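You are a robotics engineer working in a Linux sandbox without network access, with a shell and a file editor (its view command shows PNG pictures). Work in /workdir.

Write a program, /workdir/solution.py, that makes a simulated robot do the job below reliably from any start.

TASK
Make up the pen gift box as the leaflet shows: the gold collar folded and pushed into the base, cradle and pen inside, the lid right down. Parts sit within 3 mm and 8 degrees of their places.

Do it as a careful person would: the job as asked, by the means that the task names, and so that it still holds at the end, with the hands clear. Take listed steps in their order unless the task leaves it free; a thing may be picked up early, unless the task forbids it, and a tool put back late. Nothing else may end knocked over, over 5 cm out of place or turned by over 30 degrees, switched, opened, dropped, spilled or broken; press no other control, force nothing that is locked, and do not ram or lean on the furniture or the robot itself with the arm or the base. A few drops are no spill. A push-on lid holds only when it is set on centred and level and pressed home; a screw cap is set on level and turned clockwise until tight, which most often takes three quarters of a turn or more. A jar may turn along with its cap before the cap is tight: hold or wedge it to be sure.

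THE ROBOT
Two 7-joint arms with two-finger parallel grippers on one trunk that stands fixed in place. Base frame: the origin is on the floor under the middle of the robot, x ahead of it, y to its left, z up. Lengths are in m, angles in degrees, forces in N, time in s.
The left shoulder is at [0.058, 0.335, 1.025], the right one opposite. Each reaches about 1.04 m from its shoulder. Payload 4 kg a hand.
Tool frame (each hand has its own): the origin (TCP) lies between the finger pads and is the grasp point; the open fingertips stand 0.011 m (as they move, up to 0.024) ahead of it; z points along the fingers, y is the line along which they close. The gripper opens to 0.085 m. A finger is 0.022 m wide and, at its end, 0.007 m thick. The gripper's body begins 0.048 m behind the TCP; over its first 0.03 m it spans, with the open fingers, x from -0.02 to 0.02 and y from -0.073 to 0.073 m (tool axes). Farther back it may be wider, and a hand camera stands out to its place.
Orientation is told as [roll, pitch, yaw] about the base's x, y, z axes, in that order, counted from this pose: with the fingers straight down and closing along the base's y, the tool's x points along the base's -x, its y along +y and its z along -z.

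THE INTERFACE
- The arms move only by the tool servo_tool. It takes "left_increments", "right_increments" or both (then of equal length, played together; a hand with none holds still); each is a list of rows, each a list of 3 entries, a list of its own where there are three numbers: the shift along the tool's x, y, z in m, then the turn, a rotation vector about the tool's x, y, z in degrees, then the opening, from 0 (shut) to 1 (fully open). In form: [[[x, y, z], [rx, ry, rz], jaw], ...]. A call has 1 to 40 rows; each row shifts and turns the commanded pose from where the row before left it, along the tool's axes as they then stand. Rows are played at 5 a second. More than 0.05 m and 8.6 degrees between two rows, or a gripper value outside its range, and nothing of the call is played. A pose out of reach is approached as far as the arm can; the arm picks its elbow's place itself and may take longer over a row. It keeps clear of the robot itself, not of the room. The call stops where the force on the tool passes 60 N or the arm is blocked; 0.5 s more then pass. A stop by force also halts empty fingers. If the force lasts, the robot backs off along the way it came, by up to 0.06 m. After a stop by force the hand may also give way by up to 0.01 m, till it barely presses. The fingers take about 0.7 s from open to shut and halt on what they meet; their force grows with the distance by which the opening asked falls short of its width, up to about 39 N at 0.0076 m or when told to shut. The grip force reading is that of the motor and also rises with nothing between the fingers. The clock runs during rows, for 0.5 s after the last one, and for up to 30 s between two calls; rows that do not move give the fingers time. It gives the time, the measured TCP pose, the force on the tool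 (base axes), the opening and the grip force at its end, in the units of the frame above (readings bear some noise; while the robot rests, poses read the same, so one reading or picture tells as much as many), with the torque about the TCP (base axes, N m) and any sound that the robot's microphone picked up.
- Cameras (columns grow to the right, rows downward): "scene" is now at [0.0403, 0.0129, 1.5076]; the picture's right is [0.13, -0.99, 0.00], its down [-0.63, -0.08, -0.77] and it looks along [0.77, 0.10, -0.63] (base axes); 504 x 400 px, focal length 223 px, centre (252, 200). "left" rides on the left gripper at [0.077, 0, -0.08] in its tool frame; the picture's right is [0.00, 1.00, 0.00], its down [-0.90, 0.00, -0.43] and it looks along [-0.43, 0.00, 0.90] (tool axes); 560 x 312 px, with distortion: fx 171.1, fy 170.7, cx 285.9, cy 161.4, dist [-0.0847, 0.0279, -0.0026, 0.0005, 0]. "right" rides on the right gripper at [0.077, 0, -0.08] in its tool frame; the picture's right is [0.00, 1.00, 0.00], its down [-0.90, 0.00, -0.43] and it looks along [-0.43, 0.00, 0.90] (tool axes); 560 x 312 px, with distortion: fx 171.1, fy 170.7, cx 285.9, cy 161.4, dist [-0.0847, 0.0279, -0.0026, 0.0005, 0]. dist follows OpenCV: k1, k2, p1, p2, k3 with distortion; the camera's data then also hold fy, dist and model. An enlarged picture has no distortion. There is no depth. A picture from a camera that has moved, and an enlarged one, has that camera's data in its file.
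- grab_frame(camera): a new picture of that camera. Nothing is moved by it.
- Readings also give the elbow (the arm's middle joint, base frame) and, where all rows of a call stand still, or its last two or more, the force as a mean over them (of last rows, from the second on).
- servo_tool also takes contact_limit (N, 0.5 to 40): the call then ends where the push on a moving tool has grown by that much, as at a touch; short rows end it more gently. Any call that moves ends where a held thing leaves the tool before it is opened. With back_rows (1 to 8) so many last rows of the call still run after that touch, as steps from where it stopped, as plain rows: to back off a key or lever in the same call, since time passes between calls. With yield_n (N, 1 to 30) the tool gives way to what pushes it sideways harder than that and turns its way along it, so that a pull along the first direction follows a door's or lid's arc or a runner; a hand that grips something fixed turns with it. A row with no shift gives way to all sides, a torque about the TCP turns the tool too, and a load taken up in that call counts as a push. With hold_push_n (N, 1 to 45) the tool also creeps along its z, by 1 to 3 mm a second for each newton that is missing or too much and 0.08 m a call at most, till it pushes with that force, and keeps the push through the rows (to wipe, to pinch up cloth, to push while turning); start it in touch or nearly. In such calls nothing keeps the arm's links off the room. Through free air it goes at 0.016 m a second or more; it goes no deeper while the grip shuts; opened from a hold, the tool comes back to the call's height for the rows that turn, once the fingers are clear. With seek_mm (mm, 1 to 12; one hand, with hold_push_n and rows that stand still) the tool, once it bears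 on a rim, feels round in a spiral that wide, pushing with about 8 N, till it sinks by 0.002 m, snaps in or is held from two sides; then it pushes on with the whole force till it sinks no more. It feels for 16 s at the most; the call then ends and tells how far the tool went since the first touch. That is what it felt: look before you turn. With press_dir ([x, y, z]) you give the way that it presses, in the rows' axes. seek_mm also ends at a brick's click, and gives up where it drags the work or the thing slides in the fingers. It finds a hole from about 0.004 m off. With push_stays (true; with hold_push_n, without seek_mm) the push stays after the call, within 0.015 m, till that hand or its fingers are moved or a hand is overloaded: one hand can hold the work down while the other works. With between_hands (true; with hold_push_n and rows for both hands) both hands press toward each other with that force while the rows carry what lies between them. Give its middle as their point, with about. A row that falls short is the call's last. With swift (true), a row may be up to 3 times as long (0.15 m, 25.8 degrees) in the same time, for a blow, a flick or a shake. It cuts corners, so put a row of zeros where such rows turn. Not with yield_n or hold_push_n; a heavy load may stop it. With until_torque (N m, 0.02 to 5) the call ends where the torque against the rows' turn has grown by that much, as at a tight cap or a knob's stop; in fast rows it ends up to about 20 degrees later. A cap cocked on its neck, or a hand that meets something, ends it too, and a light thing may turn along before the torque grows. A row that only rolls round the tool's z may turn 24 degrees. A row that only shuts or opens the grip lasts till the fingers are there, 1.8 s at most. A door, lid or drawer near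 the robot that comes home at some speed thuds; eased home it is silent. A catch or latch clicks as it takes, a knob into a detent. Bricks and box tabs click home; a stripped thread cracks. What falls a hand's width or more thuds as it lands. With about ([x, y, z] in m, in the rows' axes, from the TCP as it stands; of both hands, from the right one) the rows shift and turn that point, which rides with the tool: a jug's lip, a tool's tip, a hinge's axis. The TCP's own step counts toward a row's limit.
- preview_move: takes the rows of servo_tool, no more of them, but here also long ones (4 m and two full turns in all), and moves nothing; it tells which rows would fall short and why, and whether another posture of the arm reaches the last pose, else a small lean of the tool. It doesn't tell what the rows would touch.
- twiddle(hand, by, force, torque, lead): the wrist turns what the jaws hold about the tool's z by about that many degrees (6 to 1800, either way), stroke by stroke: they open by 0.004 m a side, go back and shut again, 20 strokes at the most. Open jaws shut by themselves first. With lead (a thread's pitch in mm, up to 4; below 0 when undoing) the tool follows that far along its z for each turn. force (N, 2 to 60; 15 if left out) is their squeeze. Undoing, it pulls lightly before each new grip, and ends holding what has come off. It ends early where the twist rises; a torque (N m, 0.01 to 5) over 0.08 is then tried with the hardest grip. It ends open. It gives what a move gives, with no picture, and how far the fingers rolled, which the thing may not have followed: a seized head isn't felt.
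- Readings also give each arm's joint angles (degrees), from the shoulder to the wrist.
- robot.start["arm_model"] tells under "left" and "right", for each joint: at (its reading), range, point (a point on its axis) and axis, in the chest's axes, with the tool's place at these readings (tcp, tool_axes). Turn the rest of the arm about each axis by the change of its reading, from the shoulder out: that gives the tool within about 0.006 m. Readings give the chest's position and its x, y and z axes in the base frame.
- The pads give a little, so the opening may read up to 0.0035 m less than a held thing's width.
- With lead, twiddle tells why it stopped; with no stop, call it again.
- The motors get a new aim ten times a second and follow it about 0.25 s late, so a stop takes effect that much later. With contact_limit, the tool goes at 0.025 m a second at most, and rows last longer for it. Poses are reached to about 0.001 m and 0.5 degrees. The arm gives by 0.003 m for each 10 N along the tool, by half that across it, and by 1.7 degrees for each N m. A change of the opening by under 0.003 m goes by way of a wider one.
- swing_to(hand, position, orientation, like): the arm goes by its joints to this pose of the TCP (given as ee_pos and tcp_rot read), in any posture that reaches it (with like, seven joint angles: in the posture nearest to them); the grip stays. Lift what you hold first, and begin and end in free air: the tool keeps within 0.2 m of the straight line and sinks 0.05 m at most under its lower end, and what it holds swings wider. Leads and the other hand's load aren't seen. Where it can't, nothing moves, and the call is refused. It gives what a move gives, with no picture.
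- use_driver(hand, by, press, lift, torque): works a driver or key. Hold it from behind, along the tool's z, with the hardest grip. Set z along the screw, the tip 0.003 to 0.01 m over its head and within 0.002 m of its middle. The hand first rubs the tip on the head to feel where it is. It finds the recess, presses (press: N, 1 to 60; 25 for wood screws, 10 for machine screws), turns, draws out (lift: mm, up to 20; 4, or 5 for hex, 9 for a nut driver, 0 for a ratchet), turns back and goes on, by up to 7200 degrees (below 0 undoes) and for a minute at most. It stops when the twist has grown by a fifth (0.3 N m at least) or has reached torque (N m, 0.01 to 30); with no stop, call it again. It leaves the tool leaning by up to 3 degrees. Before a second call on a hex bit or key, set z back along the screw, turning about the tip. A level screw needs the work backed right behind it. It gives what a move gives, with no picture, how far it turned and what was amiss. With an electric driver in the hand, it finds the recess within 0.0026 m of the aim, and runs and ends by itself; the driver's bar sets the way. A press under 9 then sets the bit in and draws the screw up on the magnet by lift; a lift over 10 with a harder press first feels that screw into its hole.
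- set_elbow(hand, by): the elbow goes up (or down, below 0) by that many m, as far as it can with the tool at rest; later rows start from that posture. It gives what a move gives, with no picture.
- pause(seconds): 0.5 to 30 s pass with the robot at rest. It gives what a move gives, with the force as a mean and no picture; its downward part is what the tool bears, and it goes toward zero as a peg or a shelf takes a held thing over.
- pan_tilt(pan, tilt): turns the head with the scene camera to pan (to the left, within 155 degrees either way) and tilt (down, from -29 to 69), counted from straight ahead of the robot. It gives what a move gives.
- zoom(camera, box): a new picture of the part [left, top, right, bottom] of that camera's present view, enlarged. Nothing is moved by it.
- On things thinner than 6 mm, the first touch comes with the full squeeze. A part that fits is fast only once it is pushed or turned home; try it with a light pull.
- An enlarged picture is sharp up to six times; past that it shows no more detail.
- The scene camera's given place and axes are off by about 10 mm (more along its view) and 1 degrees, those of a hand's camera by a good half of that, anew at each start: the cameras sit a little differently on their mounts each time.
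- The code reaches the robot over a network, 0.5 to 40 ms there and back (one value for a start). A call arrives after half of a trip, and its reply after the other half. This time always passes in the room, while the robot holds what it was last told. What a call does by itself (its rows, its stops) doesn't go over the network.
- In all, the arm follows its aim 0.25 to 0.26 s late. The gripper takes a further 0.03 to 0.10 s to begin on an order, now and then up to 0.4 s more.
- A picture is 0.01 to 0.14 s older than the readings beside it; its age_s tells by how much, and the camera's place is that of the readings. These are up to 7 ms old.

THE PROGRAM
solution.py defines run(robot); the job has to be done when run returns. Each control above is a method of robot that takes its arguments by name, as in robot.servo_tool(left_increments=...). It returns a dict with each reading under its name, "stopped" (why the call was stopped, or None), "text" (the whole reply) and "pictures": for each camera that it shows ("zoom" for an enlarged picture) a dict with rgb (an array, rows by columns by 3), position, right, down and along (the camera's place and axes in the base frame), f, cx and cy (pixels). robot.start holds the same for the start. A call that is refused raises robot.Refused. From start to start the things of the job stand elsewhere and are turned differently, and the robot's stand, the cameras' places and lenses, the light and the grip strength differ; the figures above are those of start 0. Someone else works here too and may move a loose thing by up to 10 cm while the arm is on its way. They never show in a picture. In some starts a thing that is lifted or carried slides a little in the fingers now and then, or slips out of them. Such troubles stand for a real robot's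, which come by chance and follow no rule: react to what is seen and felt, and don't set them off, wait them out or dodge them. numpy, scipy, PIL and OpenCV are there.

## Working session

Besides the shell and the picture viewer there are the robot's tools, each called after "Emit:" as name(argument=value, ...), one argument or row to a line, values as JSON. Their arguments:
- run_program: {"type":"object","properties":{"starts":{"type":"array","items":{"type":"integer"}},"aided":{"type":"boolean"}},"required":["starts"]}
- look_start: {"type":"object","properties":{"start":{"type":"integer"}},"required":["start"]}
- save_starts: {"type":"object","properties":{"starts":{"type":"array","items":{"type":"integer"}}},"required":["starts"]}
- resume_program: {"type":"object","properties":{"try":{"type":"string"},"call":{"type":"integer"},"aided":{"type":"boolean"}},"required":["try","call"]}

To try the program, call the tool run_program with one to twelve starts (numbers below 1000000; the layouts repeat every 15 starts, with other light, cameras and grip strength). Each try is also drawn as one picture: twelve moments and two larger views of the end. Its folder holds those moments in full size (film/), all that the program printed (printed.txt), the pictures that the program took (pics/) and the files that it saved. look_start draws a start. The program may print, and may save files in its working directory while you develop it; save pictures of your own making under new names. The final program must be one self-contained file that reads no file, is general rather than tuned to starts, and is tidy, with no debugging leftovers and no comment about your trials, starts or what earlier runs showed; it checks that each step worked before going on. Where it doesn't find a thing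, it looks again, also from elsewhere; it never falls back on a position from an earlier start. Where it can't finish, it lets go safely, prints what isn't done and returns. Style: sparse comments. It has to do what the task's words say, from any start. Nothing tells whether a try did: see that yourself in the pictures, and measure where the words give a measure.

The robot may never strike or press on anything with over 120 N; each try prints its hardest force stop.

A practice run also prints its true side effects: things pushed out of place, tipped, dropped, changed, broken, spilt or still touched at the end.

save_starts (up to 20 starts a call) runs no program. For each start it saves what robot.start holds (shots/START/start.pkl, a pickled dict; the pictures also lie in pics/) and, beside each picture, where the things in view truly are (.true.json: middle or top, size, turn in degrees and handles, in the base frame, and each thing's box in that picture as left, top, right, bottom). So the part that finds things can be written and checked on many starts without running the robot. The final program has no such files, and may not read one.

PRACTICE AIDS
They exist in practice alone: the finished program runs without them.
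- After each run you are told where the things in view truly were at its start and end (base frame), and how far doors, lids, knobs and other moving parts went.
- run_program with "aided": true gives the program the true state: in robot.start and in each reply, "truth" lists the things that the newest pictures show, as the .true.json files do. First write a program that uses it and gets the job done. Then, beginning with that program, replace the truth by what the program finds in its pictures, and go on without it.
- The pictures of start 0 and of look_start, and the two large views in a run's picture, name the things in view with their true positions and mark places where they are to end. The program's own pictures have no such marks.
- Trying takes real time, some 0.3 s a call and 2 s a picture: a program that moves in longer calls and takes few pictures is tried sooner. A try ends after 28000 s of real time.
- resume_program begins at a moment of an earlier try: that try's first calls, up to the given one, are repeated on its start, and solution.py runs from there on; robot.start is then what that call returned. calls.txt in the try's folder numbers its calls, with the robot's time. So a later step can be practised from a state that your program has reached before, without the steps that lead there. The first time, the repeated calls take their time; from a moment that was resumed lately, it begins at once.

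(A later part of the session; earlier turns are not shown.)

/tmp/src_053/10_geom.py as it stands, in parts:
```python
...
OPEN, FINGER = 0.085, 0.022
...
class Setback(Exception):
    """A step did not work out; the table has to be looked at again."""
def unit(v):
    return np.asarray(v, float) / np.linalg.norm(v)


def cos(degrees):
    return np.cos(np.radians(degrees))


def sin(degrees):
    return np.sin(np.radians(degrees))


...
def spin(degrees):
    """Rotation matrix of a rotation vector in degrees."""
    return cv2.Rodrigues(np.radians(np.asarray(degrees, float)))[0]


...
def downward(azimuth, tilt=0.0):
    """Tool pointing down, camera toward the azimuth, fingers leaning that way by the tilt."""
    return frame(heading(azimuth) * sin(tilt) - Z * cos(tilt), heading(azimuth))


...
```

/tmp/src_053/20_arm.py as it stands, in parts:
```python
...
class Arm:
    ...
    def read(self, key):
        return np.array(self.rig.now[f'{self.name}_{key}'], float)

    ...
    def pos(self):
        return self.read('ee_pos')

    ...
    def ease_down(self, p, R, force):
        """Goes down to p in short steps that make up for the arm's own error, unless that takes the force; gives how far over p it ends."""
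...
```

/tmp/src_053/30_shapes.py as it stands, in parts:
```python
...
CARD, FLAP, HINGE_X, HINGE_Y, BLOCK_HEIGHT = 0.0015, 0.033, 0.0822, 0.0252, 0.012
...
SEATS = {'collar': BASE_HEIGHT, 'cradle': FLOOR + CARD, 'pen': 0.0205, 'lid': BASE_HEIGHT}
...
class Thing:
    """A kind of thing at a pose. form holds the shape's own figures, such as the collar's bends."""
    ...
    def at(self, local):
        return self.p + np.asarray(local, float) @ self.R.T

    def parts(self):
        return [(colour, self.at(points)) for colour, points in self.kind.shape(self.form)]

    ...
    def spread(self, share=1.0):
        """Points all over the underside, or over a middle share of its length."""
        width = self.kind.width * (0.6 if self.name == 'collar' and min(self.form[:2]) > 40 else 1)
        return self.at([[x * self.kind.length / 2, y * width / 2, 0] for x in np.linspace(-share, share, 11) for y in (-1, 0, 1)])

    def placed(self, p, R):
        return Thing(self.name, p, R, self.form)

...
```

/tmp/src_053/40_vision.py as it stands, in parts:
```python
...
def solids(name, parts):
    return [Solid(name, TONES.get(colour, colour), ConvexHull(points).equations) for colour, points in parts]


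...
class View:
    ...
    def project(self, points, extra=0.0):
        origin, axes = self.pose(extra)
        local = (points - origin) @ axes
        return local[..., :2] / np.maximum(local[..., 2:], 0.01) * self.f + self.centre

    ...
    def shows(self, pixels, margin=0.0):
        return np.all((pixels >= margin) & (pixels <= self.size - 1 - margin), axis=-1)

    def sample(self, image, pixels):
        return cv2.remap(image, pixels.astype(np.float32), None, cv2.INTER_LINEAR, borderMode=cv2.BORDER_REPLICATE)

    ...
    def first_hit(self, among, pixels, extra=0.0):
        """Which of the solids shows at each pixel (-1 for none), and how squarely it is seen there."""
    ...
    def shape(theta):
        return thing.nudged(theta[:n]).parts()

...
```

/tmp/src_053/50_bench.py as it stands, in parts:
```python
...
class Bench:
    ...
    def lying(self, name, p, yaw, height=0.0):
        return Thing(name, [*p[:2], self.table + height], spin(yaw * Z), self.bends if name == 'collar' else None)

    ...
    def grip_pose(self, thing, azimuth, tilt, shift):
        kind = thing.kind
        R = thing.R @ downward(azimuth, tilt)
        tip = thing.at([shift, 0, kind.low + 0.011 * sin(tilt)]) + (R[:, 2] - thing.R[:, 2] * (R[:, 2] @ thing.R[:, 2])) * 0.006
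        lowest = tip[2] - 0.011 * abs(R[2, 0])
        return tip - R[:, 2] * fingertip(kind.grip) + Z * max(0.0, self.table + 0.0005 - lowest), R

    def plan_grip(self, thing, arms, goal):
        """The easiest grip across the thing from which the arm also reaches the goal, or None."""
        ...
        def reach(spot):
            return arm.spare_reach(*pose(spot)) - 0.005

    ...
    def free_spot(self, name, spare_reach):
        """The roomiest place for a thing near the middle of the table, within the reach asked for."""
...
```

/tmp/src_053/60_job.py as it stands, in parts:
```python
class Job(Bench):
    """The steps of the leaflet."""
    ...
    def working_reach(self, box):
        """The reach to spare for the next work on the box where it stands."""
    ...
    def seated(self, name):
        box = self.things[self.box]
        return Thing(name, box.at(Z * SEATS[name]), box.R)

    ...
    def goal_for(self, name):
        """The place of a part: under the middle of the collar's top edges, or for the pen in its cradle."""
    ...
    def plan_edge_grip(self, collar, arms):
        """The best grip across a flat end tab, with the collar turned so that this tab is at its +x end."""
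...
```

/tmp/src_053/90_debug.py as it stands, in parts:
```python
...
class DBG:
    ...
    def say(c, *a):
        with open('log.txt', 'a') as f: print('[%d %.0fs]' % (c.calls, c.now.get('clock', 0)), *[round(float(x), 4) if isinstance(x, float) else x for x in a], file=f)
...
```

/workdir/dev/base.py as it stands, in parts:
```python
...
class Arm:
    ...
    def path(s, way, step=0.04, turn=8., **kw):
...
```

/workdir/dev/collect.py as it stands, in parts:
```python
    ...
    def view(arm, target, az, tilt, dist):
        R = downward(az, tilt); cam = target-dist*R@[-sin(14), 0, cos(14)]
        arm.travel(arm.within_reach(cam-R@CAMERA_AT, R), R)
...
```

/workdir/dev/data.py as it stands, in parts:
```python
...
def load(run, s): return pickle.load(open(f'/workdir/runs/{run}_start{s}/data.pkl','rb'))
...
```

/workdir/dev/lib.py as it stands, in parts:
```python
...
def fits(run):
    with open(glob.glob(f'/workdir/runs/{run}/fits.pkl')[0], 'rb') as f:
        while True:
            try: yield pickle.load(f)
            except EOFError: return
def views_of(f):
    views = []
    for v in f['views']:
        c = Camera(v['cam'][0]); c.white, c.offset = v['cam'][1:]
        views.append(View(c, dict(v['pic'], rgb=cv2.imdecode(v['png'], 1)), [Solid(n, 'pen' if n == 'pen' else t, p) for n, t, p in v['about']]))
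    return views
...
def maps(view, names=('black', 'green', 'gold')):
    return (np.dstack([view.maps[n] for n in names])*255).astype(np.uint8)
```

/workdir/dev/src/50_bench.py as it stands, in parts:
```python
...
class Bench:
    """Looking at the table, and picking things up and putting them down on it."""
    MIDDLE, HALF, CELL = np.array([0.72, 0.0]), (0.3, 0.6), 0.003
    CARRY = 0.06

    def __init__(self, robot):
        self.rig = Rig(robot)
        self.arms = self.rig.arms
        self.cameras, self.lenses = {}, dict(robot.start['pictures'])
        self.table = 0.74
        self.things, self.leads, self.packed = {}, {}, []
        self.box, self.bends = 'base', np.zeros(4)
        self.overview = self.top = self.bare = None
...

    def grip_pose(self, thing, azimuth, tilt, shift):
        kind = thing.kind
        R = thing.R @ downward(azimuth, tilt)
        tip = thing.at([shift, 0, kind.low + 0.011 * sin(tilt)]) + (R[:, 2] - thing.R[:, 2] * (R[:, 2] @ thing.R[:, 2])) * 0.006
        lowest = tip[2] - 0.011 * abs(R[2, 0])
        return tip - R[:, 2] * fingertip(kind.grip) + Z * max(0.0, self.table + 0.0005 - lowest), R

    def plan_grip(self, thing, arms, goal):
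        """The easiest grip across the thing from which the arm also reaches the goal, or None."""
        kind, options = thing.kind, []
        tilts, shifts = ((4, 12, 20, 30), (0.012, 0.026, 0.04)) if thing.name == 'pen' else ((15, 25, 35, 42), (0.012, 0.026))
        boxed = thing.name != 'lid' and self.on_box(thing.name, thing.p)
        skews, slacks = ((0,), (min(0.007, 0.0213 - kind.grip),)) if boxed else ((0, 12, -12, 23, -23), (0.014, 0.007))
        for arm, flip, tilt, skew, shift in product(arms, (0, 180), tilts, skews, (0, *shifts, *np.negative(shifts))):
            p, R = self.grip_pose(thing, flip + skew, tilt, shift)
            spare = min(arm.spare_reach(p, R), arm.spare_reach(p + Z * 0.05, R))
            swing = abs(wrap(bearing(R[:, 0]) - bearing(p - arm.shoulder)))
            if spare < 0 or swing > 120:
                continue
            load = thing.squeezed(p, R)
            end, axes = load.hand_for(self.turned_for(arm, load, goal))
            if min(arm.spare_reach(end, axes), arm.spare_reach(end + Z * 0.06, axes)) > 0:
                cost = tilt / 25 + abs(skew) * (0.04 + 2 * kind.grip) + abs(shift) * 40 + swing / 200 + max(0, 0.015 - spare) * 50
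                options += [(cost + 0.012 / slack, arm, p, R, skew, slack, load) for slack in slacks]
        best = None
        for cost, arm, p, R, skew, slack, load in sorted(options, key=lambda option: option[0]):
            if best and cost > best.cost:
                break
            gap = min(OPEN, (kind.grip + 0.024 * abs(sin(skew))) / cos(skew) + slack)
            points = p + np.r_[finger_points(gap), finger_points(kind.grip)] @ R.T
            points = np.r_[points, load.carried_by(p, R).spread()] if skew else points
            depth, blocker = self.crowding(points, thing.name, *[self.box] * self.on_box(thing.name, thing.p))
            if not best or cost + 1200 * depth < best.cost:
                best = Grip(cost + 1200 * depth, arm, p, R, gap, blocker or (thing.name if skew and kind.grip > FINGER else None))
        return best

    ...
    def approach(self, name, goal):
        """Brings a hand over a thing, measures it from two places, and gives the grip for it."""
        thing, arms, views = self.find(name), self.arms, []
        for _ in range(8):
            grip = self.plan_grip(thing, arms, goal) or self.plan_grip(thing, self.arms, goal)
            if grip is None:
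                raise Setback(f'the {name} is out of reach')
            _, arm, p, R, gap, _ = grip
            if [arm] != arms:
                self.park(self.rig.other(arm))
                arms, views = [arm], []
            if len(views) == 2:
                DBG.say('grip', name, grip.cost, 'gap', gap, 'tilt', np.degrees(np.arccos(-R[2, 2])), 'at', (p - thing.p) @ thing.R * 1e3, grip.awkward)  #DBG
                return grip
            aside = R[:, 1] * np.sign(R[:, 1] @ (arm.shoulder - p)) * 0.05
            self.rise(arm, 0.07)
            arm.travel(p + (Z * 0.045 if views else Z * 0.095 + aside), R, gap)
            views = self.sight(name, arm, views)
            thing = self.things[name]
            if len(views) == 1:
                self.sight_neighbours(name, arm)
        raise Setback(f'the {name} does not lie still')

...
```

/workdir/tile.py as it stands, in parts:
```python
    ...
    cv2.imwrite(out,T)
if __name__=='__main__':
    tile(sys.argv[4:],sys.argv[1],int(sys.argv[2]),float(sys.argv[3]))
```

```bash
cd /workdir && sed -n 321,610p dev/src/60_job.py; cat dev/src/90_debug.py
```

```text
                break
            holder.sync()
            holder.move(*holder.load.hand_for(station), rows=3)
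            holder.move(rows=1)
        return collar

    def pinch(self, arm, p, R):
        arm.settle(0.001)
        arm.move(p, R, step=0.015)
        arm.move(gap=0.0, rows=5)
        arm.move(rows=2)
        DBG.say('pinch', arm.name, arm.width, arm.force, self.rig.other(arm).force)  #DBG
        if not 0.0006 < arm.width < 0.004:
            raise Setback('the fingers missed the card')

    def crease_wall(self, holder, worker, collar, k):
        start = collar.form[k]
        worker.move(*self.wall_pose(collar, k, start, 0.135), 0.032)
        self.pinch(worker, *self.wall_pose(collar, k, start))
        bends = [*np.linspace(start, 112, 19)[1:], *np.linspace(112, 60, 8)[1:]]
        holder.load.form[k] = self.bends[k] = self.SPRUNG
        self.rig.play({worker: [(*self.wall_pose(collar, k, bend), 0.0) for bend in bends]})
        worker.move(gap=0.017, rows=3)
        worker.move(worker.p - collar.R[:, 0] * 0.06)

    def crease_tabs(self, holder, worker, collar):
        """Takes a tab in each hand and bends both; gives the tray as it then hangs."""
        worker.move(*self.pinch_pose(worker, collar, 3, out=0.078), 0.036)
        self.pinch(worker, *self.pinch_pose(worker, collar, 3))
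        worker.carry(collar)
        worker.origin, holder.load = holder.origin, None
        holder.move(gap=0.068, rows=3)
        holder.move(holder.p + Z * 0.04)
        seen = self.see_collar(collar.nudged([0, 0, -0.005, 0, 3.5, 0, 0, 0, -3.5, 3.5]), [holder])
        holder.move(holder.p + collar.R[:, 0] * 0.05)
        holder.travel(*self.pinch_pose(holder, seen, 2, out=0.09), 0.036)
        holder.raise_elbow(self.table + 0.4)
        self.pinch(holder, *self.pinch_pose(holder, seen, 2))
        holder.carry(seen)
        holder.move(*self.pinch_pose(holder, collar, 2, seen.form[2]), rows=3)
        turns = [(seen.form[2], collar.form[3]), (55, 115), (115, 55), (self.HELD, self.HELD)]
        bends = np.vstack([np.linspace(a, b, int(np.abs(np.subtract(a, b)).max() / 5) + 2)[1:] for a, b in zip(turns, turns[1:])])
        self.bends = np.r_[collar.form[:2], self.SPRUNG, self.SPRUNG]
        tray = Thing('collar', collar.p, collar.R, [*collar.form[:2], self.HELD, self.HELD])
        try:
            self.rig.play({arm: [(*self.pinch_pose(arm, collar, k, bend), 0.0) for bend in bends[:, k - 2]] for arm, k in ((holder, 2), (worker, 3))})
        finally:
            for arm in self.arms:
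                arm.carry(tray)
        DBG.say('swept', holder.force, worker.force)  #DBG
        return tray

    def carry_tray(self, tray, place, height, step=0.02):
        """Moves both hands together so that the tray comes to a height over a place."""
        p, R = place.p + Z * height, place.facing(tray.R[:, 0]).R
        turn = turn_of(R @ tray.R.T)
        n = int(max(np.linalg.norm(p - tray.p) / step, np.linalg.norm(turn) / 4)) + 1
        for arm in self.arms:
            arm.carry(tray)
        self.rig.play({arm: [(tray.p + (p - tray.p) * t + spin(turn * t) @ (arm.p - tray.p), spin(turn * t) @ arm.R, arm.gap)
                             for t in [*np.arange(1, n + 1) / n, 1.0]] for arm in self.arms})
        return tray.placed(p, R)

    def release_tray(self, tray):
        self.things['collar'] = Thing('collar', tray.p, tray.R, [*tray.form[:2], self.SPRUNG, self.SPRUNG])
        for arm in self.arms:
            arm.load = None
        self.rig.play({arm: arm.line(gap=0.017, rows=4) for arm in self.arms})
        self.rig.play({arm: arm.line(arm.p - arm.R[:, 2] * 0.05, rows=4) for arm in self.arms})

    def off_centre(self, tray):
        """How far the worse end of the tray is beside its place over the base."""
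        base = self.things['base'].facing(tray.R[:, 0])
        return max(np.abs((tray.at(end) - base.at(end)) @ base.R)[:2].max() for end in (X * HINGE_X, -X * HINGE_X))

    def set_tray(self, tray):
        base = self.things['base']
        tray = self.carry_tray(tray, base, 0.085)
        for height in (0.05, 0.03, 0.03, 0.03):
            tray = self.carry_tray(tray, base, height)
            if not self.box_stands(self.picture('scene', base.points(), 0.04), 0.007):
                raise Setback('the base has been moved')
            tray = self.see_collar(tray, self.arms)
            if height < 0.04 and self.off_centre(tray) < 0.001:
                break
        self.release_tray(self.carry_tray(tray, base, BASE_HEIGHT, 0.004))

    def fold_collar(self):
        """Creases all four walls in the air; gives the tray, held by both tabs."""
        holder = self.take_blank()
        worker = self.rig.other(holder)
        station = Thing('collar', [0.6, 0, self.table + 0.144], spin(90 * holder.side * Z))
        holder.travel(*holder.load.hand_for(station))
        p, R = self.wall_pose(station, 0, 0, 0.17)
        worker.travel(p + Z * 0.04, R, 0.032)
        collar = self.present(holder, station)
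        for k in sorted((0, 1), key=lambda k: station.flap(k, 0)[0][0]):
            for _ in range(3):
                if collar.form[k] < self.CREASED:
                    self.crease_wall(holder, worker, collar, k)
                    collar = self.present(holder, station)
        return self.crease_tabs(holder, worker, collar)

    def press_collar(self):
        base = self.things[self.box]
        arm, bottom, _ = self.presser(base, FLOOR + CARD, 0.076)
        if self.box == 'base':
            tray = self.things['collar'] = self.see_collar(self.things['collar'], [arm])
            DBG.say('on rim', self.off_centre(tray), tray.lean, DBG.where('base', 'collar'))  #DBG
            if self.off_centre(tray) > 0.0025 or abs(tray.R[2, 1]) > sin(2.3):
                raise Setback('the collar does not sit squarely on the base')
        arm.move(bottom + Z * 0.026, step=0.02)
        arm.settle(0.001)
        short = arm.lower(bottom, 17, 0.016)
        DBG.say('pressed', short, arm.force, arm.width, (arm.pos-bottom)*1e3, DBG.where('base'))  #DBG
        arm.move(np.r_[bottom[:2], arm.pos[2] + 0.012], step=0.006)
        self.rise(arm, 0.12)
        if short > 0.006:
            raise Setback('the collar did not go down')
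        for name in ('base', 'collar'):
            self.things.pop(name, None)
        self.box, self.things['box'] = 'box', Thing('box', base.p, base.R)
        self.measure_box(arm)
        if short > 0.003 or self.measured.form[4:].mean() > 0.0025:
            raise Setback('the collar is not right down')

    def collar_step(self):
        self.prepare('collar')
        if self.box == 'base':
            self.set_tray(self.take_tray() if self.creased() else self.fold_collar())
        self.press_collar()

    def confirm(self, name, arm):
        """Measures whether a part lies in its place, and counts it as packed if so."""
        self.packed = [part for part in self.packed if part != name] + [name]
        self.measure_box(arm)
        part, seat = self.things[name], self.seated(name)
        if part.match < 0.55 or part.lean > 1.5 or np.hypot(*(part.p - seat.p)[:2]) > 0.0026:
            self.packed.remove(name)
            self.lose(name, seat.p)
        return name in self.packed

    def pack(self, name, insert):
        self.prepare(name)
        place = self.last_place(name)
        if place is not None and self.on_box(name, place) and self.confirm(name, self.nearest(place)):
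            return
        if not self.confirm(name, insert()):
            raise Setback(f'the {name} is not in its place')

    def insert_cradle(self):
        arm = self.fetch('cradle')
        for _ in range(4):
            p, R = self.hover(arm)
            short = arm.lower(p, 8, 0.008)
            DBG.say('cradle down', (arm.pos - p) * 1e3, arm.force)  #DBG
            if short < 0.008:
                self.let_go(arm, 0.0033)
                return arm
            arm.move(p + Z * self.CARRY, step=0.015)
        raise Setback('the cradle does not go in')

    def over_cradle(self, p, R, room):
        """The position raised until the fingertips stay that far over the cradle."""
        lowest = (p + finger_points(PEN_WIDTH) @ R.T)[:, 2].min()
        return p + Z * max(0.0, self.seated('cradle').p[2] + CRADLE_HEIGHT + room - lowest)

    def slide_pen(self):
        """Draws a pen that lies too far along the cradle to the middle of it."""
        goal = self.goal_for('pen')
        _, arm, p, R, _, _ = self.approach('pen', goal)
        pen, p = self.things['pen'], self.over_cradle(p, R, -0.001)
        arm.travel(p + Z * 0.025, R, PEN_WIDTH + 0.004)
        self.grasp(arm, p, R, pen)
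        arm.move(arm.p + Z * 0.002)
        arm.move(arm.p + (goal.p - pen.p) * [1, 1, 0], rows=3)
        return arm

    def insert_pen(self):
        off = (self.find('pen').p - self.seated('pen').p) @ self.things[self.box].R
        if all(np.abs(off) < (0.012, 0.004, 0.007)):
            arm = self.slide_pen()
        else:
            arm = self.fetch('pen')
            p, R = self.hover(arm)
            p = self.over_cradle(p, R, 0.001)
            arm.move(p + Z * 0.004, rows=3)
            arm.settle(0.0005)
            if arm.lower(p, 2.5) > 0.0015:
                arm.move(arm.pos + Z * 0.002, rows=2)
            DBG.say('pen down', (arm.pos - p) * 1e3, arm.force, DBG.where('pen', 'cradle'))  #DBG
        # Between the walls the fingers open only a little, and could catch the cradle's ridge: they open wide just above.
        arm.load = None
        arm.move(gap=PEN_WIDTH + 0.003, rows=4)
        arm.move(arm.p + Z * 0.005, rows=2)
        self.let_go(arm, 0.009)
        return arm

    def insert_lid(self, arm):
        # A lid that has begun to go on is never lifted again: it would draw the collar out.
        p, R = self.hover(arm)
        short = arm.ease_down(p, R, 22)
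        DBG.say('lid push', short, arm.force, arm.read('torque'))  #DBG
        self.let_go(arm)

    def lid_step(self):
        self.prepare('lid')
        if self.box == 'box':
            self.insert_lid(self.fetch('lid'))
            box = self.things['box']
            self.box, self.packed = 'closed', []
            self.things = {'closed': Thing('closed', box.p, box.R)}
        arm, top, _ = self.presser(self.things['closed'], BASE_HEIGHT + LID_HEIGHT, 0.076)
        arm.move(top + Z * 0.014, step=0.02)
        short = arm.lower(top - Z * 0.003, 12, 0.008) - 0.003
        DBG.say('lid press', short, arm.force, arm.read('torque'))  #DBG
        self.rise(arm, 0.1)
        self.measure_box(arm)
        if short > 0.003 or self.measured.form[2] > 0.003:
            raise Setback('the lid is not right down')
        if np.abs(self.measured.form[:2]).max() > 0.0025:
            raise Setback('the lid is not centred')

    def recover(self):
        """Frees the hands: what they still hold is set down, what they have lost is noted."""
        for arm in self.arms:
            arm.sync()
        bearer = max(self.arms, key=lambda arm: (bool(arm.load), arm.gripping))
        if bearer.load:
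            held, holders = bearer.carried, [arm for arm in self.arms if arm.gripping]
            if len(holders) == 2 and all(arm.load for arm in holders):
                self.put_tray_back(held)
            elif holders:
                carrier = bearer if bearer.gripping else holders[0]
                carrier.carry(held)
                carrier.origin = bearer.origin
                self.release(self.rig.other(carrier))
                self.put_back(carrier)
            else:
                self.lose(held.name, held.p)
        for arm in self.arms:
            self.release(arm)

    def release(self, arm):
        if arm.load or arm.gap == 0:
            self.let_go(arm, 0.016 if arm.gap == 0 else 0.0033)
        self.park(arm)

    def put_tray_back(self, tray):
        place = self.tray_place()
        tray = self.carry_tray(tray, tray, max(0.0, self.table + 0.07 - tray.p[2]))
        tray = self.carry_tray(tray, place, 0.06)
        self.release_tray(self.carry_tray(tray, place, 0.004, 0.008))

    def work(self):
        steps = {'measuring the table': self.calibrate,
                 'collar': self.collar_step,
                 'cradle': lambda: self.pack('cradle', self.insert_cradle),
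                 'pen': lambda: self.pack('pen', self.insert_pen),
                 'lid': self.lid_step}
        left, setbacks = list(steps), 0
        while left and setbacks < 8:
            try:
                if setbacks:
                    self.recover()
                DBG.step(left[0])  #DBG
                steps[left[0]]()
                DBG.say('DONE', left[0], DBG.where('base', 'collar', 'cradle', 'pen', 'lid'))  #DBG
                left, setbacks = left[1:], 0
            except Setback as why:
                print(f'{left[0]}: {why}')
                DBG.trace()  #DBG
                setbacks += 1
        for tidy_up in (self.recover, *[lambda arm=arm: self.release(arm) for arm in self.arms]):
            with suppress(Setback):
                tidy_up()
        print('Not done: ' + ', '.join(left) if left else 'The gift box is made up.')


def run(robot):
    DBG.begin(robot)  #DBG
    Job(robot).work()
    DBG.end()  #DBG




import pickle, traceback, os, time
np.set_printoptions(precision=2, suppress=True, linewidth=200)
class DBG:
    T = {}; n = 0; now = {}; calls = 0; rig = None; inhand = {}
    NAMES = {'base': 'pen box base', 'box': 'pen box base', 'closed': 'pen box base', 'collar': 'gold card collar', 'cradle': 'velvet pen cradle', 'pen': 'lacquer pen', 'lid': 'pen box lid', 'rest': 'pen rest'}
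    @classmethod
    def begin(c, robot):
        c.T = {}; c.n = 0; c.calls = 0; c.inhand = {}; c.rig = None
        c.note(robot.start)
        plain = getattr(Rig, 'plain', Rig.call); Rig.plain = plain
        def call(rig, tool, **kw):
            r = plain(rig, tool, **kw); c.calls += 1; c.rig = rig
            c.note(r)
            if 'left_joint angles' in r and tool != 'zoom':
                with open('joints.txt', 'a') as f: f.write('%d %s L %s %s R %s %s\n' % (c.calls, c.stack().ljust(40), np.round(r['left_joint angles']).astype(int), np.round(np.array(r['left_ee_pos'])*1e3), np.round(r['right_joint angles']).astype(int), np.round(np.array(r['right_ee_pos'])*1e3)))
            if r['stopped'] and 'as much as was asked' not in r['stopped']: c.say('STOP', r['stopped'][:150], c.stack())
            for k in r:
                if 'sound' in k or 'heard' in k or 'microph' in k or ('out of reach' in k and tool != 'set_elbow'): c.say('NOTE', k, str(r[k])[:150], c.stack())
            return r
        Rig.call = call
    @staticmethod
    def stack(): return '>'.join([f.name for f in traceback.extract_stack() if f.name not in ('call', 'play', 'run', 'work', '<module>', 'stack', 'note')][-4:])
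    @classmethod
    def note(c, r):
        if 'clock' in r: c.now = r
        rig = c.rig
        held = {c.NAMES[a.load.name]: a for a in (rig.arms if rig else ()) if a.load}
        c.inhand = {k: v for k, v in c.inhand.items() if k in held and v[0] is held[k]}
        for o in r.get('truth') or []:
            name, old = o['name'], c.T.get(o['name'])
            if name in held:
                a = held[name]; rel = (np.array(o['centre'])-a.pos) @ a.axes*1e3
                if name in c.inhand and np.abs(rel-c.inhand[name][1]).max() > 2.5 and 'crease' not in c.stack():
                    c.say('SLIDE', name, c.inhand[name][1].round(1), '->', rel.round(1), 'tilt', o.get('tilt'), 'z', o['centre'][2], 'w', a.width, c.stack())
                c.inhand[name] = a, rel
            elif old and rig and 'wall' not in name and not ('pen box base' in held and name != 'pen box lid' and np.linalg.norm(np.subtract(o['centre'], held['pen box base'].pos)) < 0.06):
                d = np.linalg.norm(np.subtract(o['centre'], old['centre']))
                near = min(np.linalg.norm(a.pos-old['centre']) for a in rig.arms)
                if d > 0.007 and 'press_collar' not in c.stack(): c.say('MOVED', name, old['centre'], old.get('yaw'), '->', o['centre'], o.get('yaw'), 'tilt', o.get('tilt'), 'hand %.2f' % near, c.stack())
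            c.T[name] = o
    @classmethod
    def say(c, *a):
        with open('log.txt', 'a') as f: print('[%d %.0fs]' % (c.calls, c.now.get('clock', 0)), *[round(float(x), 4) if isinstance(x, float) else x for x in a], file=f)
    @classmethod
    def where(c, *names):
        return ' '.join('%s%s y%s t%s' % (n, o['centre'], o.get('yaw'), o.get('tilt')) for n in names for o in [c.T.get(c.NAMES[n])] if o)
    @classmethod
    def off(c, name, goal):
        o, b = c.T.get(c.NAMES[name]), c.T.get(c.NAMES['cradle' if name == 'pen' else 'collar'])
        return o and b and '%s yaw %.0f tilt %s' % (((np.array(o['centre']) - b['centre']) @ goal.R * 1e3).round(1), wrap(o['yaw'] - b['yaw'], 180), o['tilt'])
    @classmethod
    def step(c, name): c.say('=====', name)
    @classmethod
    def trace(c):
        import sys
        c.say('SETBACK', sys.exc_info()[1], 'at', ' > '.join('%s:%d' % (f.name, f.lineno) for f in traceback.extract_tb(sys.exc_info()[2])))
    @classmethod
    def fit(c, tag, views, thing):
        key = thing.name; o = c.T.get(c.NAMES.get(key)); txt = ''
        scene = views[-1].camera.name == 'scene'
        if o:
            h = 0.00075 if key == 'collar' else o['size'][2]/2
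            e = (thing.at([0, 0, h])-o['centre'])*1e3
            txt = 'err %s yaw %.1f' % (e.round(1), wrap(thing.yaw-o['yaw'], 180))
            if key == 'collar': txt += ' walls %s' % {k.split()[3][0]: round(v['now']) for k, v in c.T.items() if 'wall' in k}
            if tag == 'held' and key != 'pen': txt += ' t%s' % o.get('tilt')
            if scene and np.hypot(*e[:2]) > 25 and thing.match < 0.4: return
        elif scene and thing.match < 0.3: return
        c.n += 1
        c.say('#%d' % c.n, key, tag, views[-1].camera.name, (thing.p*1e3).round(1), 'tilt', np.degrees(thing.R[2, :2]).round(1), np.r_[thing.form[:4]*(1e3 if key in ('closed', 'pen') else 1), thing.form[4:]*1e3].round(1) if len(thing.form) else '', 'm', np.array(thing.matches) if thing.match else 0, txt)
        pack = lambda t: (t.name, t.p, t.R, t.form)
        with open('fits.pkl', 'ab') as f: pickle.dump(dict(n=c.n, tag=tag, truth=dict(c.T), thing=pack(thing), guess=pack(thing.dbg[3]), play=thing.dbg[4], reach=thing.dbg[5],
            views=[dict(cam=(v.camera.name, v.camera.white, v.camera.offset.copy()), about=[tuple(s) for s in v.about], png=cv2.imencode('.png', v.rgb.astype(np.uint8))[1],
                        pic=dict(position=v.origin, right=v.axes[:, 0], down=v.axes[:, 1], along=v.axes[:, 2], f=v.f, cx=v.centre[0]+0.5, cy=v.centre[1]+0.5)) for v in views]), f)
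    @classmethod
    def end(c):
        c.say('end', 'cpu', time.process_time())
```

```bash
cd /workdir && ls -t dev | head -70 | tr '\n' ' '; echo; ls shots | wc -l; ls shots/0; ls shots/0/pics; python3 - <<'E'
import json,glob
for s in range(15):
    T={}
    for f in glob.glob(f'shots/{s}/pics/*.true.json')+glob.glob(f'shots/{s}/*.true.json'):
        d=json.load(open(f))
        for o in (d if isinstance(d,list) else d.get('things',d.get('truth',[]))):
            T[o['name']]=o
    print(s,' | '.join('%s %d,%d y%d'%(n.split()[-1],o['centre'][0]*1e3,o['centre'][1]*1e3,o.get('yaw',0)) for n,o in sorted(T.items()) if 'centre' in o and 'wall' not in n))
E
```

```text
plan.py faults.py x20.py r3.py lidstat.py x7.py r2.py r2s.py o.py x6.py x5.py x4.py lib.py ed.py src_v2 x3.py src refit.py show.py src_v1 sum.py x2.py x1.py build.py t4.py t3.py t2.py t1.py data.py collect.py e9.py layouts.py e8.py e7.py model.py e6.py base.py e5.py e4.py e3.py e2.py kin.py e1.py 
15
pics
start.pkl
000_left.json
000_left.png
000_left.true.json
000_right.json
000_right.png
000_right.true.json
000_scene.json
000_scene.png
000_scene.true.json
0 collar 627,102 y-102 | pen 565,-86 y129 | base 802,118 y177 | lid 849,-250 y36 | rest 650,-200 y-90 | cradle 744,383 y143
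1 collar 658,160 y-80 | pen 764,-237 y-12 | base 817,106 y122 | lid 715,-32 y177 | rest 650,-200 y-90 | cradle 771,315 y-175
2 collar 664,110 y-88 | pen 657,-120 y-118 | base 856,149 y171 | lid 848,-8 y45 | rest 700,-150 y-90 | cradle 762,315 y-126
3 collar 684,-40 y-106 | pen 568,-200 y-85 | base 832,13 y120 | lid 787,-297 y130 | rest 568,-200 y-85 | cradle 768,297 y122
4 collar 650,148 y-86 | pen 628,-245 y-38 | base 816,150 y-13 | lid 781,-44 y50 | rest 630,-132 y-104 | cradle 737,350 y-135
5 collar 641,72 y-89 | pen 542,-189 y88 | base 812,73 y-173 | lid 835,-244 y94 | rest 618,-127 y-78 | cradle 723,323 y-127
6 collar 607,186 y-80 | pen 584,-60 y-105 | base 826,268 y-91 | lid 726,76 y-84 | rest 650,-100 y-90 | cradle 702,377 y-85
7 collar 637,-64 y-80 | pen 594,-321 y-17 | base 783,39 y-86 | lid 843,-190 y-99 | rest 634,-320 y-82 | cradle 756,229 y-119
8 collar 636,-107 y-99 | pen 710,-320 y76 | base 752,-98 y-95 | lid 821,-390 y94 | rest 650,-300 y-90 | cradle 670,209 y-86
9 collar 665,96 y-103 | pen 609,-125 y-170 | base 820,-1 y59 | lid 781,-239 y72 | rest 635,-108 y-91 | cradle 786,313 y30
10 collar 667,4 y-80 | pen 608,-293 y-47 | base 839,35 y93 | lid 788,-258 y150 | rest 650,-200 y-90 | cradle 628,212 y38
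11 collar 626,116 y-110 | pen 623,-18 y10 | base 810,165 y12 | lid 759,-14 y76 | rest 650,-150 y-90 | cradle 741,269 y-179
12 collar 604,68 y-83 | pen 592,-170 y154 | base 816,-23 y159 | lid 758,-244 y-67 | rest 629,-181 y-102 | cradle 820,154 y-38
13 collar 613,100 y-70 | pen 578,-132 y-141 | base 833,131 y-118 | lid 784,-208 y-95 | rest 650,-150 y-90 | cradle 680,367 y81
14 collar 603,-3 y-103 | pen 592,-154 y13 | base 801,-74 y57 | lid 872,-271 y23 | rest 650,-250 y-90 | cradle 758,210 y52
```

```bash
cd /workdir && cat dev/lib.py; cat dev/layouts.py | head -40; python3 - <<'E'
import json
d=json.load(open('/workdir/shots/0/pics/000_scene.true.json'))
for o in (d if isinstance(d,list) else d.get('things',d.get('truth',[]))): print(o)
E
```

```text
import glob, pickle, numpy as np
from dev.data import *
for f in sorted(glob.glob('/workdir/dev/src/[1-8]*.py')): exec(compile(open(f).read(), f, 'exec'))
class DBG:
    say = fit = step = trace = staticmethod(lambda *a, **k: None)
NAMES = {'base': 'pen box base', 'box': 'pen box base', 'closed': 'pen box base', 'collar': 'gold card collar', 'cradle': 'velvet pen cradle', 'pen': 'lacquer pen', 'lid': 'pen box lid', 'rest': 'pen rest'}
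np.set_printoptions(precision=2, suppress=True, linewidth=200)
def fits(run):
    with open(glob.glob(f'/workdir/runs/{run}/fits.pkl')[0], 'rb') as f:
        while True:
            try: yield pickle.load(f)
            except EOFError: return
def views_of(f):
    views = []
    for v in f['views']:
        c = Camera(v['cam'][0]); c.white, c.offset = v['cam'][1:]
        views.append(View(c, dict(v['pic'], rgb=cv2.imdecode(v['png'], 1)), [Solid(n, 'pen' if n == 'pen' else t, p) for n, t, p in v['about']]))
    return views
def replay(run, n):
    f = next(x for x in fits(run) if x['n'] == n)
    return views_of(f), Thing(*f['thing']), f
def err(thing, f):
    o = f['truth'][NAMES[thing.name]]; h = 0.00075 if thing.name == 'collar' else o['size'][2]/2
    return np.r_[(thing.at([0, 0, h])-o['centre'])*1e3, wrap(thing.yaw-o['yaw'], 180)]
def draw(view, things=(), scale=1.5, occl=True):
    im = cv2.resize(view.rgb.astype(np.uint8), None, fx=scale, fy=scale, interpolation=cv2.INTER_CUBIC)
    def P(uv): return tuple(int(x) for x in ((np.array(uv)+0.5)*scale-0.5)*16)
    if occl:
        g = np.stack(np.meshgrid(np.arange(0, view.size[0], 2.), np.arange(0, view.size[1], 2.)), -1)
        m = cv2.resize(view.hidden(g).astype(np.uint8), im.shape[1::-1], interpolation=cv2.INTER_NEAREST)
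        cv2.drawContours(im, cv2.findContours(m, cv2.RETR_LIST, cv2.CHAIN_APPROX_SIMPLE)[0], -1, (0, 120, 255), 1)
    for t in things:
        parts = t.parts()
        for r, c in zip(*outline(view, t.name, parts, 0.0)):
            g = borders(view, c, r[None, 6:], r[None, 3:5], 3)[0]
            cv2.circle(im, P(r[6:]), 16, (0, 255, 0) if abs(g) < 0.6 else (0, 255, 255) if abs(g) < 1.3 else (255, 0, 255), -1, cv2.LINE_AA, 4)
    return im
def maps(view, names=('black', 'green', 'gold')):
    return (np.dstack([view.maps[n] for n in names])*255).astype(np.uint8)
import json, glob, pickle, numpy as np, cv2
def truth(s):
    T={}
    for f in sorted(glob.glob(f'shots/{s}/pics/*.true.json')):
        for o in json.load(open(f))['things']: T[o['name']]=o
    return T
ims=[]
for s in range(15):
    st=pickle.load(open(f'shots/{s}/start.pkl','rb'))
    T=truth(s)
    S=450.; W,H=int(1.1*S),int(0.6*S)
    def px(p): return (int((0.55-p[1])*S),int((1.02-p[0])*S))
    pic=st['pictures']['scene']
    yy,xx=np.mgrid[0:H,0:W]
    P=np.stack([1.02-yy/S,0.55-xx/S,np.full(xx.shape,0.74)],-1)-np.array(pic['position'])
    d=P@np.array(pic['along'])
    u=pic['cx']+pic['f']*(P@np.array(pic['right']))/d; v=pic['cy']+pic['f']*(P@np.array(pic['down']))/d
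    im=cv2.remap(np.ascontiguousarray(pic['rgb'][...,::-1]),u.astype('f4'),v.astype('f4'),cv2.INTER_LINEAR)
    for n,o in T.items():
        if 'wall' in n: continue
        a,b=o['size'][:2]
        if 'collar' in n: a,b=0.23,0.116
        c=np.array(o['centre'][:2]); t=np.radians(o['yaw']); u=np.array([np.cos(t),np.sin(t)]); v=np.array([-u[1],u[0]])
        cv2.polylines(im,[np.array([px(c+i*a/2*u+j*b/2*v) for i,j in[(1,1),(1,-1),(-1,-1),(-1,1)]])],True,{'base':(0,255,0),'collar':(0,255,255),'cradle':(255,0,255),'pen':(0,0,255),'lid':(255,255,0),'rest':(0,128,255)}[n.split()[-1]],1)
    for x in (0.5,0.7): cv2.line(im,px((x,0.55)),px((x,-0.55)),(255,0,0),1)
    cv2.line(im,px((0.4,0)),px((1.1,0)),(255,0,0),1)
    cv2.putText(im,str(s),(5,20),0,0.7,(0,255,255),2)
    ims.append(im)
cv2.imwrite('/tmp/t.png',np.vstack([np.hstack(ims[i:i+3]) for i in range(0,15,3)]))
{'name': 'pen box base', 'centre': [0.802, 0.118, 0.752], 'size': [0.172, 0.058, 0.024], 'yaw': 177.0, 'tilt': 0, 'foot_top_z': [0.74, 0.764], 'box': [245, 210, 264, 241]}
{'name': 'gold card collar', 'centre': [0.627, 0.102, 0.753], 'size': [0.164, 0.05, 0.002], 'yaw': -102.0, 'tilt': 0, 'foot_top_z': [0.752, 0.753], 'box': [232, 245, 273, 266]}
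{'name': 'velvet pen cradle', 'centre': [0.744, 0.383, 0.751], 'size': [0.161, 0.047, 0.022], 'yaw': 143.0, 'tilt': 0, 'foot_top_z': [0.74, 0.762], 'box': [180, 227, 203, 236]}
{'name': 'lacquer pen', 'centre': [0.565, -0.086, 0.746], 'size': [0.138, 0.012, 0.012], 'yaw': 129.0, 'tilt': 0, 'foot_top_z': [0.74, 0.752], 'box': [284, 267, 313, 284]}
{'name': 'pen box lid', 'centre': [0.849, -0.25, 0.75], 'size': [0.172, 0.058, 0.02], 'yaw': 36.0, 'tilt': 0, 'foot_top_z': [0.74, 0.76], 'box': [316, 212, 343, 242]}
{'name': 'gold card collar front wall', 'centre': [0.586, 0.111, 0.753], 'handles': [[0.579, 0.112, 0.753]], 'moves': 'turns', 'axis': [0.22, 0.98, 0.0], 'pivot': [0.602, 0.107, 0.753], 'now': -0.0, 'shut_open': [90.0, 0.0], 'box': [229, 254, 269, 273]}
{'name': 'gold card collar left wall', 'centre': [0.648, 0.198, 0.753], 'handles': [[0.65, 0.205, 0.753]], 'moves': 'turns', 'axis': [0.98, -0.22, 0.0], 'pivot': [0.645, 0.182, 0.753], 'now': -0.0, 'shut_open': [90.0, 0.0], 'box': [225, 243, 236, 254]}
{'name': 'gold card collar back wall', 'centre': [0.668, 0.093, 0.753], 'handles': [[0.674, 0.091, 0.753]], 'moves': 'turns', 'axis': [-0.22, -0.98, 0.0], 'pivot': [0.651, 0.096, 0.753], 'now': -0.0, 'shut_open': [90.0, 0.0], 'box': [237, 240, 275, 256]}
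{'name': 'gold card collar right wall', 'centre': [0.605, 0.006, 0.753], 'handles': [[0.604, -0.001, 0.753]], 'moves': 'turns', 'axis': [-0.98, 0.22, 0.0], 'pivot': [0.609, 0.022, 0.753], 'now': -0.0, 'shut_open': [90.0, 0.0], 'box': [270, 256, 281, 268]}
{'name': 'pen rest', 'centre': [0.65, -0.2, 0.745], 'size': [0.09, 0.04, 0.01], 'yaw': -90.0, 'tilt': 0, 'foot_top_z': [0.74, 0.749], 'box': [315, 255, 339, 267]}
```

```bash
cd /workdir && cat > dev/feas.py <<'E'
import sys, collections
from dev.lib import *
class Fake:
    class Refused(Exception): pass
def overview(run):
    for f in fits(run):
        if f['views'][-1]['cam'][0] == 'scene' and f['thing'][0] == 'base': return views_of(f)[-1]
runs = sorted(glob.glob('/workdir/runs/054_start*'))
OV = [(int(r.split('start')[-1]) % 15, overview(r.split('/')[-1])) for r in runs[:6]]
def rect(t):
    L, W = {'collar': (0.2304, 0.1164)}.get(t.name, (t.kind.length, t.kind.width))
    return np.array([t.at([a*L/2, b*W/2, 0])[:2] for a, b in ((1,1),(1,-1),(-1,-1),(-1,1))])
def gap(a, b):
    best = -1
    for P, Q in ((a, b), (b, a)):
        for i in range(4):
            e = P[(i+1) % 4]-P[i]; n = unit([e[1], -e[0]]); n = n*np.sign(n @ (P[i]-P.mean(0)))
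            best = max(best, ((Q-P[i]) @ n).min())
    return best
def layout(rng, job):
    while True:
        cy = rng.uniform(-0.14, 0.2); T = {}
        def put(n, x, y, yaw, h=0.0, tries=60):
            for _ in range(tries):
                t = job.lying(n, [rng.uniform(*x), rng.uniform(*y)], rng.uniform(*yaw), h)
                if all(gap(rect(t), rect(o)) > 0.012 for o in T.values()) and rect(t)[:, 0].max() < 0.95 and rect(t)[:, 0].min() > 0.48: T[n] = t; return True
        if (put('collar', (0.59, 0.7), (cy, cy), (-112, -68), BLOCK_HEIGHT) and put('rest', (0.56, 0.7), (cy-0.37, cy-0.17), (-105, -75)) and put('base', (0.74, 0.87), (cy-0.11, cy+0.11), (0, 360))
            and put('lid', (0.71, 0.88), (max(-0.42, cy-0.37), cy-0.1), (0, 360)) and put('cradle', (0.62, 0.83), (cy+0.08, min(0.42, cy+0.35)), (0, 360)) and put('pen', (0.53, 0.77), (max(-0.38, cy-0.4), cy-0.12), (0, 360))):
            T['support'] = job.lying('support', T['collar'].p, T['collar'].yaw)
            return T
def survey(job, view, top0):
    grid = job.grid(job.table); px = view.project(grid)
    among = [s for t in job.things.values() for s in solids(t.name, t.parts())]
    sub = px[::2, ::2]
    hit = (view.first_hit(among, sub.reshape(-1, 2))[0] >= 0).reshape(sub.shape[:2])
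    hit = cv2.dilate(cv2.resize(hit.astype(np.uint8), px.shape[1::-1], interpolation=cv2.INTER_NEAREST), np.ones((2, 2)))
    job.top = top0; job.bare = (top0 & (hit == 0) & ((grid[..., 0] < 0.9) | (np.abs(grid[..., 1]) > 0.3))).astype(np.uint8); job.overview = view
def trial(seed):
    rng = np.random.default_rng(seed); s, view = OV[seed % len(OV)]
    robot = Fake(); robot.start = pickle.load(open(f'/workdir/shots/{s}/start.pkl', 'rb'))
    job = Job(robot); px = view.project(job.grid(0.74))
    bare = cv2.morphologyEx(((view.sample(view.maps['table'], px) > 0.5) & view.shows(px)).astype(np.uint8), cv2.MORPH_CLOSE, np.ones((2, 2)))
    o, _ = cv2.findContours(bare, cv2.RETR_EXTERNAL, cv2.CHAIN_APPROX_SIMPLE)
    top = cv2.fillConvexPoly(np.zeros_like(bare), cv2.convexHull(max(o, key=cv2.contourArea)), 1)
    job.things = layout(rng, job); ev = []; first = dict(job.things)
    def grip(name, goal):
        g = job.plan_grip(job.things[name], job.arms, goal)
        if g is None: raise Setback(name + ' out of reach')
        return g
    def shift(name):
        spot = job.free_spot(name, job.handy); g = grip(name, spot)
        if g.awkward and g.awkward != name: ev.append(f'shift-{name}-blocked-by-{g.awkward}')
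        job.things[name] = job.things[name].placed(spot.p, spot.R); ev.append('shift-' + name)
    def prepare():
        survey(job, view, top)
        if job.working_reach(job.things[job.box]) < 0.003: shift(job.box); survey(job, view, top)
    try:
        prepare()
        g, _, _ = job.plan_edge_grip(job.things['collar'], job.arms)
        if g.awkward: ev.append('edge-blocked-' + g.awkward)
        b = job.things.pop('base'); del job.things['collar']; job.box = 'box'; job.things['box'] = Thing('box', b.p, b.R)
        for name in ('cradle', 'pen', 'lid'):
            prepare()
            g = grip(name, job.goal_for(name))
            if g.awkward in (job.box, *SEATS):
                shift(g.awkward); g = grip(name, job.goal_for(name))
            if g.awkward: ev.append(f'{name}-blocked-by-{g.awkward}')
            job.things[name] = job.seated(name); job.packed.append(name)
    except Setback as why:
        ev.append('FAIL ' + str(why))
    return ev, first, job
if __name__ == '__main__':
    a, b = map(int, sys.argv[1:3]); C = collections.Counter()
    for seed in range(a, b):
        ev, first, job = trial(seed); C.update(set(ev))
        if any('FAIL' in e or 'blocked' in e for e in ev):
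            print(seed, ev, ' | '.join('%s %d,%d y%d' % (n, t.p[0]*1e3, t.p[1]*1e3, t.yaw) for n, t in first.items() if n != 'support'), flush=True)
    print(C)
E
export OMP_NUM_THREADS=1; (time timeout 500 python3 -m dev.feas 0 60 > /tmp/f0.txt 2>&1) 2>&1 | grep real & timeout 500 python3 -m dev.feas 60 120 > /tmp/f1.txt 2>&1; wait; cat /tmp/f0.txt /tmp/f1.txt | cut -c1-260
```

```text
real	0m58.483s
6 ['shift-base', 'FAIL lid out of reach'] collar 627,42 y-95 | rest 698,-200 y-84 | base 782,82 y44 | lid 876,-103 y-77 | cradle 710,292 y44 | pen 574,-217 y-86
21 ['shift-base', 'shift-lid-blocked-by-box', 'shift-lid'] collar 656,125 y-108 | rest 575,-52 y-84 | base 784,112 y-123 | lid 784,-244 y93 | cradle 719,368 y-141 | pen 633,-220 y-77
34 ['shift-base', 'FAIL lid out of reach'] collar 685,-138 y-83 | rest 627,-350 y-78 | base 856,-134 y-12 | lid 864,-297 y-86 | cradle 657,175 y0 | pen 748,-365 y139
Counter({'shift-base': 60, 'shift-lid': 9, 'shift-box': 6, 'FAIL lid out of reach': 2, 'shift-lid-blocked-by-box': 1})
62 ['FAIL base out of reach'] collar 672,67 y-99 | rest 657,-117 y-89 | base 853,139 y84 | lid 850,-297 y77 | cradle 752,264 y-60 | pen 676,-325 y40
96 ['FAIL base out of reach'] collar 670,107 y-90 | rest 634,-125 y-102 | base 864,197 y83 | lid 848,-212 y49 | cradle 717,405 y-143 | pen 630,-248 y-159
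100 ['shift-base', 'FAIL lid out of reach'] collar 655,143 y-110 | rest 696,-106 y-81 | base 858,185 y68 | lid 879,-90 y-82 | cradle 723,419 y-7 | pen 624,-165 y-49
116 ['FAIL base out of reach'] collar 686,-81 y-70 | rest 631,-331 y-95 | base 862,-186 y99 | lid 789,-343 y0 | cradle 765,206 y-176 | pen 538,-273 y72
Counter({'shift-base': 57, 'shift-lid': 6, 'shift-box': 5, 'FAIL base out of reach': 3, 'FAIL lid out of reach': 1})
```

```bash
cd /workdir && cp -r dev/src /tmp/src_054 && python3 - <<'E'
import sys; sys.path.insert(0,'/workdir')
from dev.ed import F
with F('50') as f:
    f.rep('''    def grip_pose(self, thing, azimuth, tilt, shift):
        kind = thing.kind
        R = thing.R @ downward(azimuth, tilt)
''','''    def grip_pose(self, thing, azimuth, tilt, shift, roll):
        kind = thing.kind
        R = thing.R @ spin(roll * X) @ downward(azimuth, tilt)
''')
    f.rep("lowest = tip[2] - 0.011 * abs(R[2, 0])\n","lowest = tip[2] - 0.011 * abs(R[2, 0]) - (kind.grip / 2 + 0.018) * abs(R[2, 1])\n")
    f.rep('''    def plan_grip(self, thing, arms, goal):
        """The easiest grip across the thing from which the arm also reaches the goal, or None."""
''','''    def plan_grip(self, thing, arms, goal, rolls=(0,)):
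        """The easiest grip across the thing from which the arm also reaches the goal, or None. Tilt, skew and roll add reach."""
''')
    f.rep('''        for arm, flip, tilt, skew, shift in product(arms, (0, 180), tilts, skews, (0, *shifts, *np.negative(shifts))):
            p, R = self.grip_pose(thing, flip + skew, tilt, shift)
''','''        for arm, flip, tilt, skew, shift, roll in product(arms, (0, 180), tilts, skews, (0, *shifts, *np.negative(shifts)), rolls):
            p, R = self.grip_pose(thing, flip + skew, tilt, shift, roll)
''')
    f.rep('''                cost = tilt / 25 + abs(skew) * (0.04 + 2 * kind.grip) + abs(shift) * 40 + swing / 200 + max(0, 0.015 - spare) * 50
                options += [(cost + 0.012 / slack, arm, p, R, skew, slack, load) for slack in slacks]
''','''                cost = tilt / 25 + abs(skew) * (0.04 + 2 * kind.grip) + abs(shift) * 40 + roll ** 2 / 20 + swing / 200 + max(0, 0.015 - spare) * 50
                span = (kind.grip + 0.024 * abs(sin(skew))) / cos(skew) + 0.012 * abs(sin(roll))
                options += [(cost + 0.012 / slack, arm, p, R, min(OPEN, span + slack), bool(skew or roll), load) for slack in slacks]
''')
    f.rep('''        for cost, arm, p, R, skew, slack, load in sorted(options, key=lambda option: option[0]):''','''        for cost, arm, p, R, gap, askew, load in sorted(options, key=lambda option: option[0]):''')
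    f.rep('''            gap = min(OPEN, (kind.grip + 0.024 * abs(sin(skew))) / cos(skew) + slack)
''','')
    f.rep("spread()] if skew else points","spread()] if askew else points")
    f.rep("(thing.name if skew and kind.grip > FINGER else None)","(thing.name if askew and kind.grip > FINGER else None)")
    f.rep('''            grip = self.plan_grip(thing, arms, goal) or self.plan_grip(thing, self.arms, goal)
            if grip is None:
''','''            plans = (self.plan_grip(thing, hands, goal, rolls) for rolls in self.ROLLS for hands in (arms, self.arms))
            grip = next(filter(None, plans), None)
            if grip is None:
''')
    f.rep("    CARRY = 0.06\n","    CARRY, ROLLS = 0.06, [(0,), (5, -5, 10, -10)]\n")
    f.rep("def plan_grip(self, thing, arms, goal, rolls=(0,)):","def plan_grip(self, thing, arms, goal, rolls):")
with F('60') as f:
    f.rep('''        short = arm.ease_down(p, R, 22)
        DBG.say('lid push', short, arm.force''','''        arm.ease_down(p, R, 22)
        DBG.say('lid push', arm.pos[2] - p[2], arm.force''')
s=open('dev/feas.py').read()
s=s.replace("g = job.plan_grip(job.things[name], job.arms, goal)\n","g = job.plan_grip(job.things[name], job.arms, goal, (0,))\n        if g is None:\n            g = job.plan_grip(job.things[name], job.arms, goal, job.ROLLS[1])\n            if g: ev.append('roll-%s-%.0f' % (name, np.degrees(abs(g.R[2, 1]))))\n")
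s=s.replace("'FAIL' in e or","'FAIL' in e or 'roll' in e or")
open('dev/feas.py','w').write(s)
E
export OMP_NUM_THREADS=1; timeout 560 python3 -m dev.feas 0 250 > /tmp/f0.txt 2>&1 & timeout 560 python3 -m dev.feas 250 500 > /tmp/f1.txt 2>&1; wait; cat /tmp/f0.txt /tmp/f1.txt | grep -v "^[0-9]* \[[^]]*roll" | cut -c1-330; cat /tmp/f0.txt /tmp/f1.txt | grep "roll.*\(FAIL\|blocked\)" | cut -c1-300 | grep -v Counter
```

```text
21 ['shift-base', 'shift-lid-blocked-by-box', 'shift-lid'] collar 656,125 y-108 | rest 575,-52 y-84 | base 784,112 y-123 | lid 784,-244 y93 | cradle 719,368 y-141 | pen 633,-220 y-77
Counter({'shift-base': 250, 'shift-lid': 44, 'shift-box': 18, 'roll-lid-5': 6, 'roll-base-5': 2, 'roll-base-9': 2, 'shift-lid-blocked-by-box': 1})
298 ['shift-base', 'FAIL lid out of reach'] collar 658,35 y-71 | rest 636,-212 y-103 | base 788,44 y98 | lid 863,-248 y126 | cradle 747,318 y-82 | pen 767,-309 y170
333 ['shift-base', 'FAIL lid out of reach'] collar 681,172 y-76 | rest 695,-73 y-81 | base 834,180 y-96 | lid 866,-11 y80 | cradle 632,381 y48 | pen 579,-198 y-81
367 ['shift-base', 'FAIL lid out of reach'] collar 691,-12 y-87 | rest 698,-255 y-79 | base 816,56 y-69 | lid 803,-186 y-96 | cradle 718,281 y-72 | pen 690,-345 y-31
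Counter({'shift-base': 250, 'shift-lid': 49, 'shift-box': 14, 'roll-base-5': 5, 'roll-lid-5': 5, 'FAIL lid out of reach': 3, 'roll-lid-9': 1})
```

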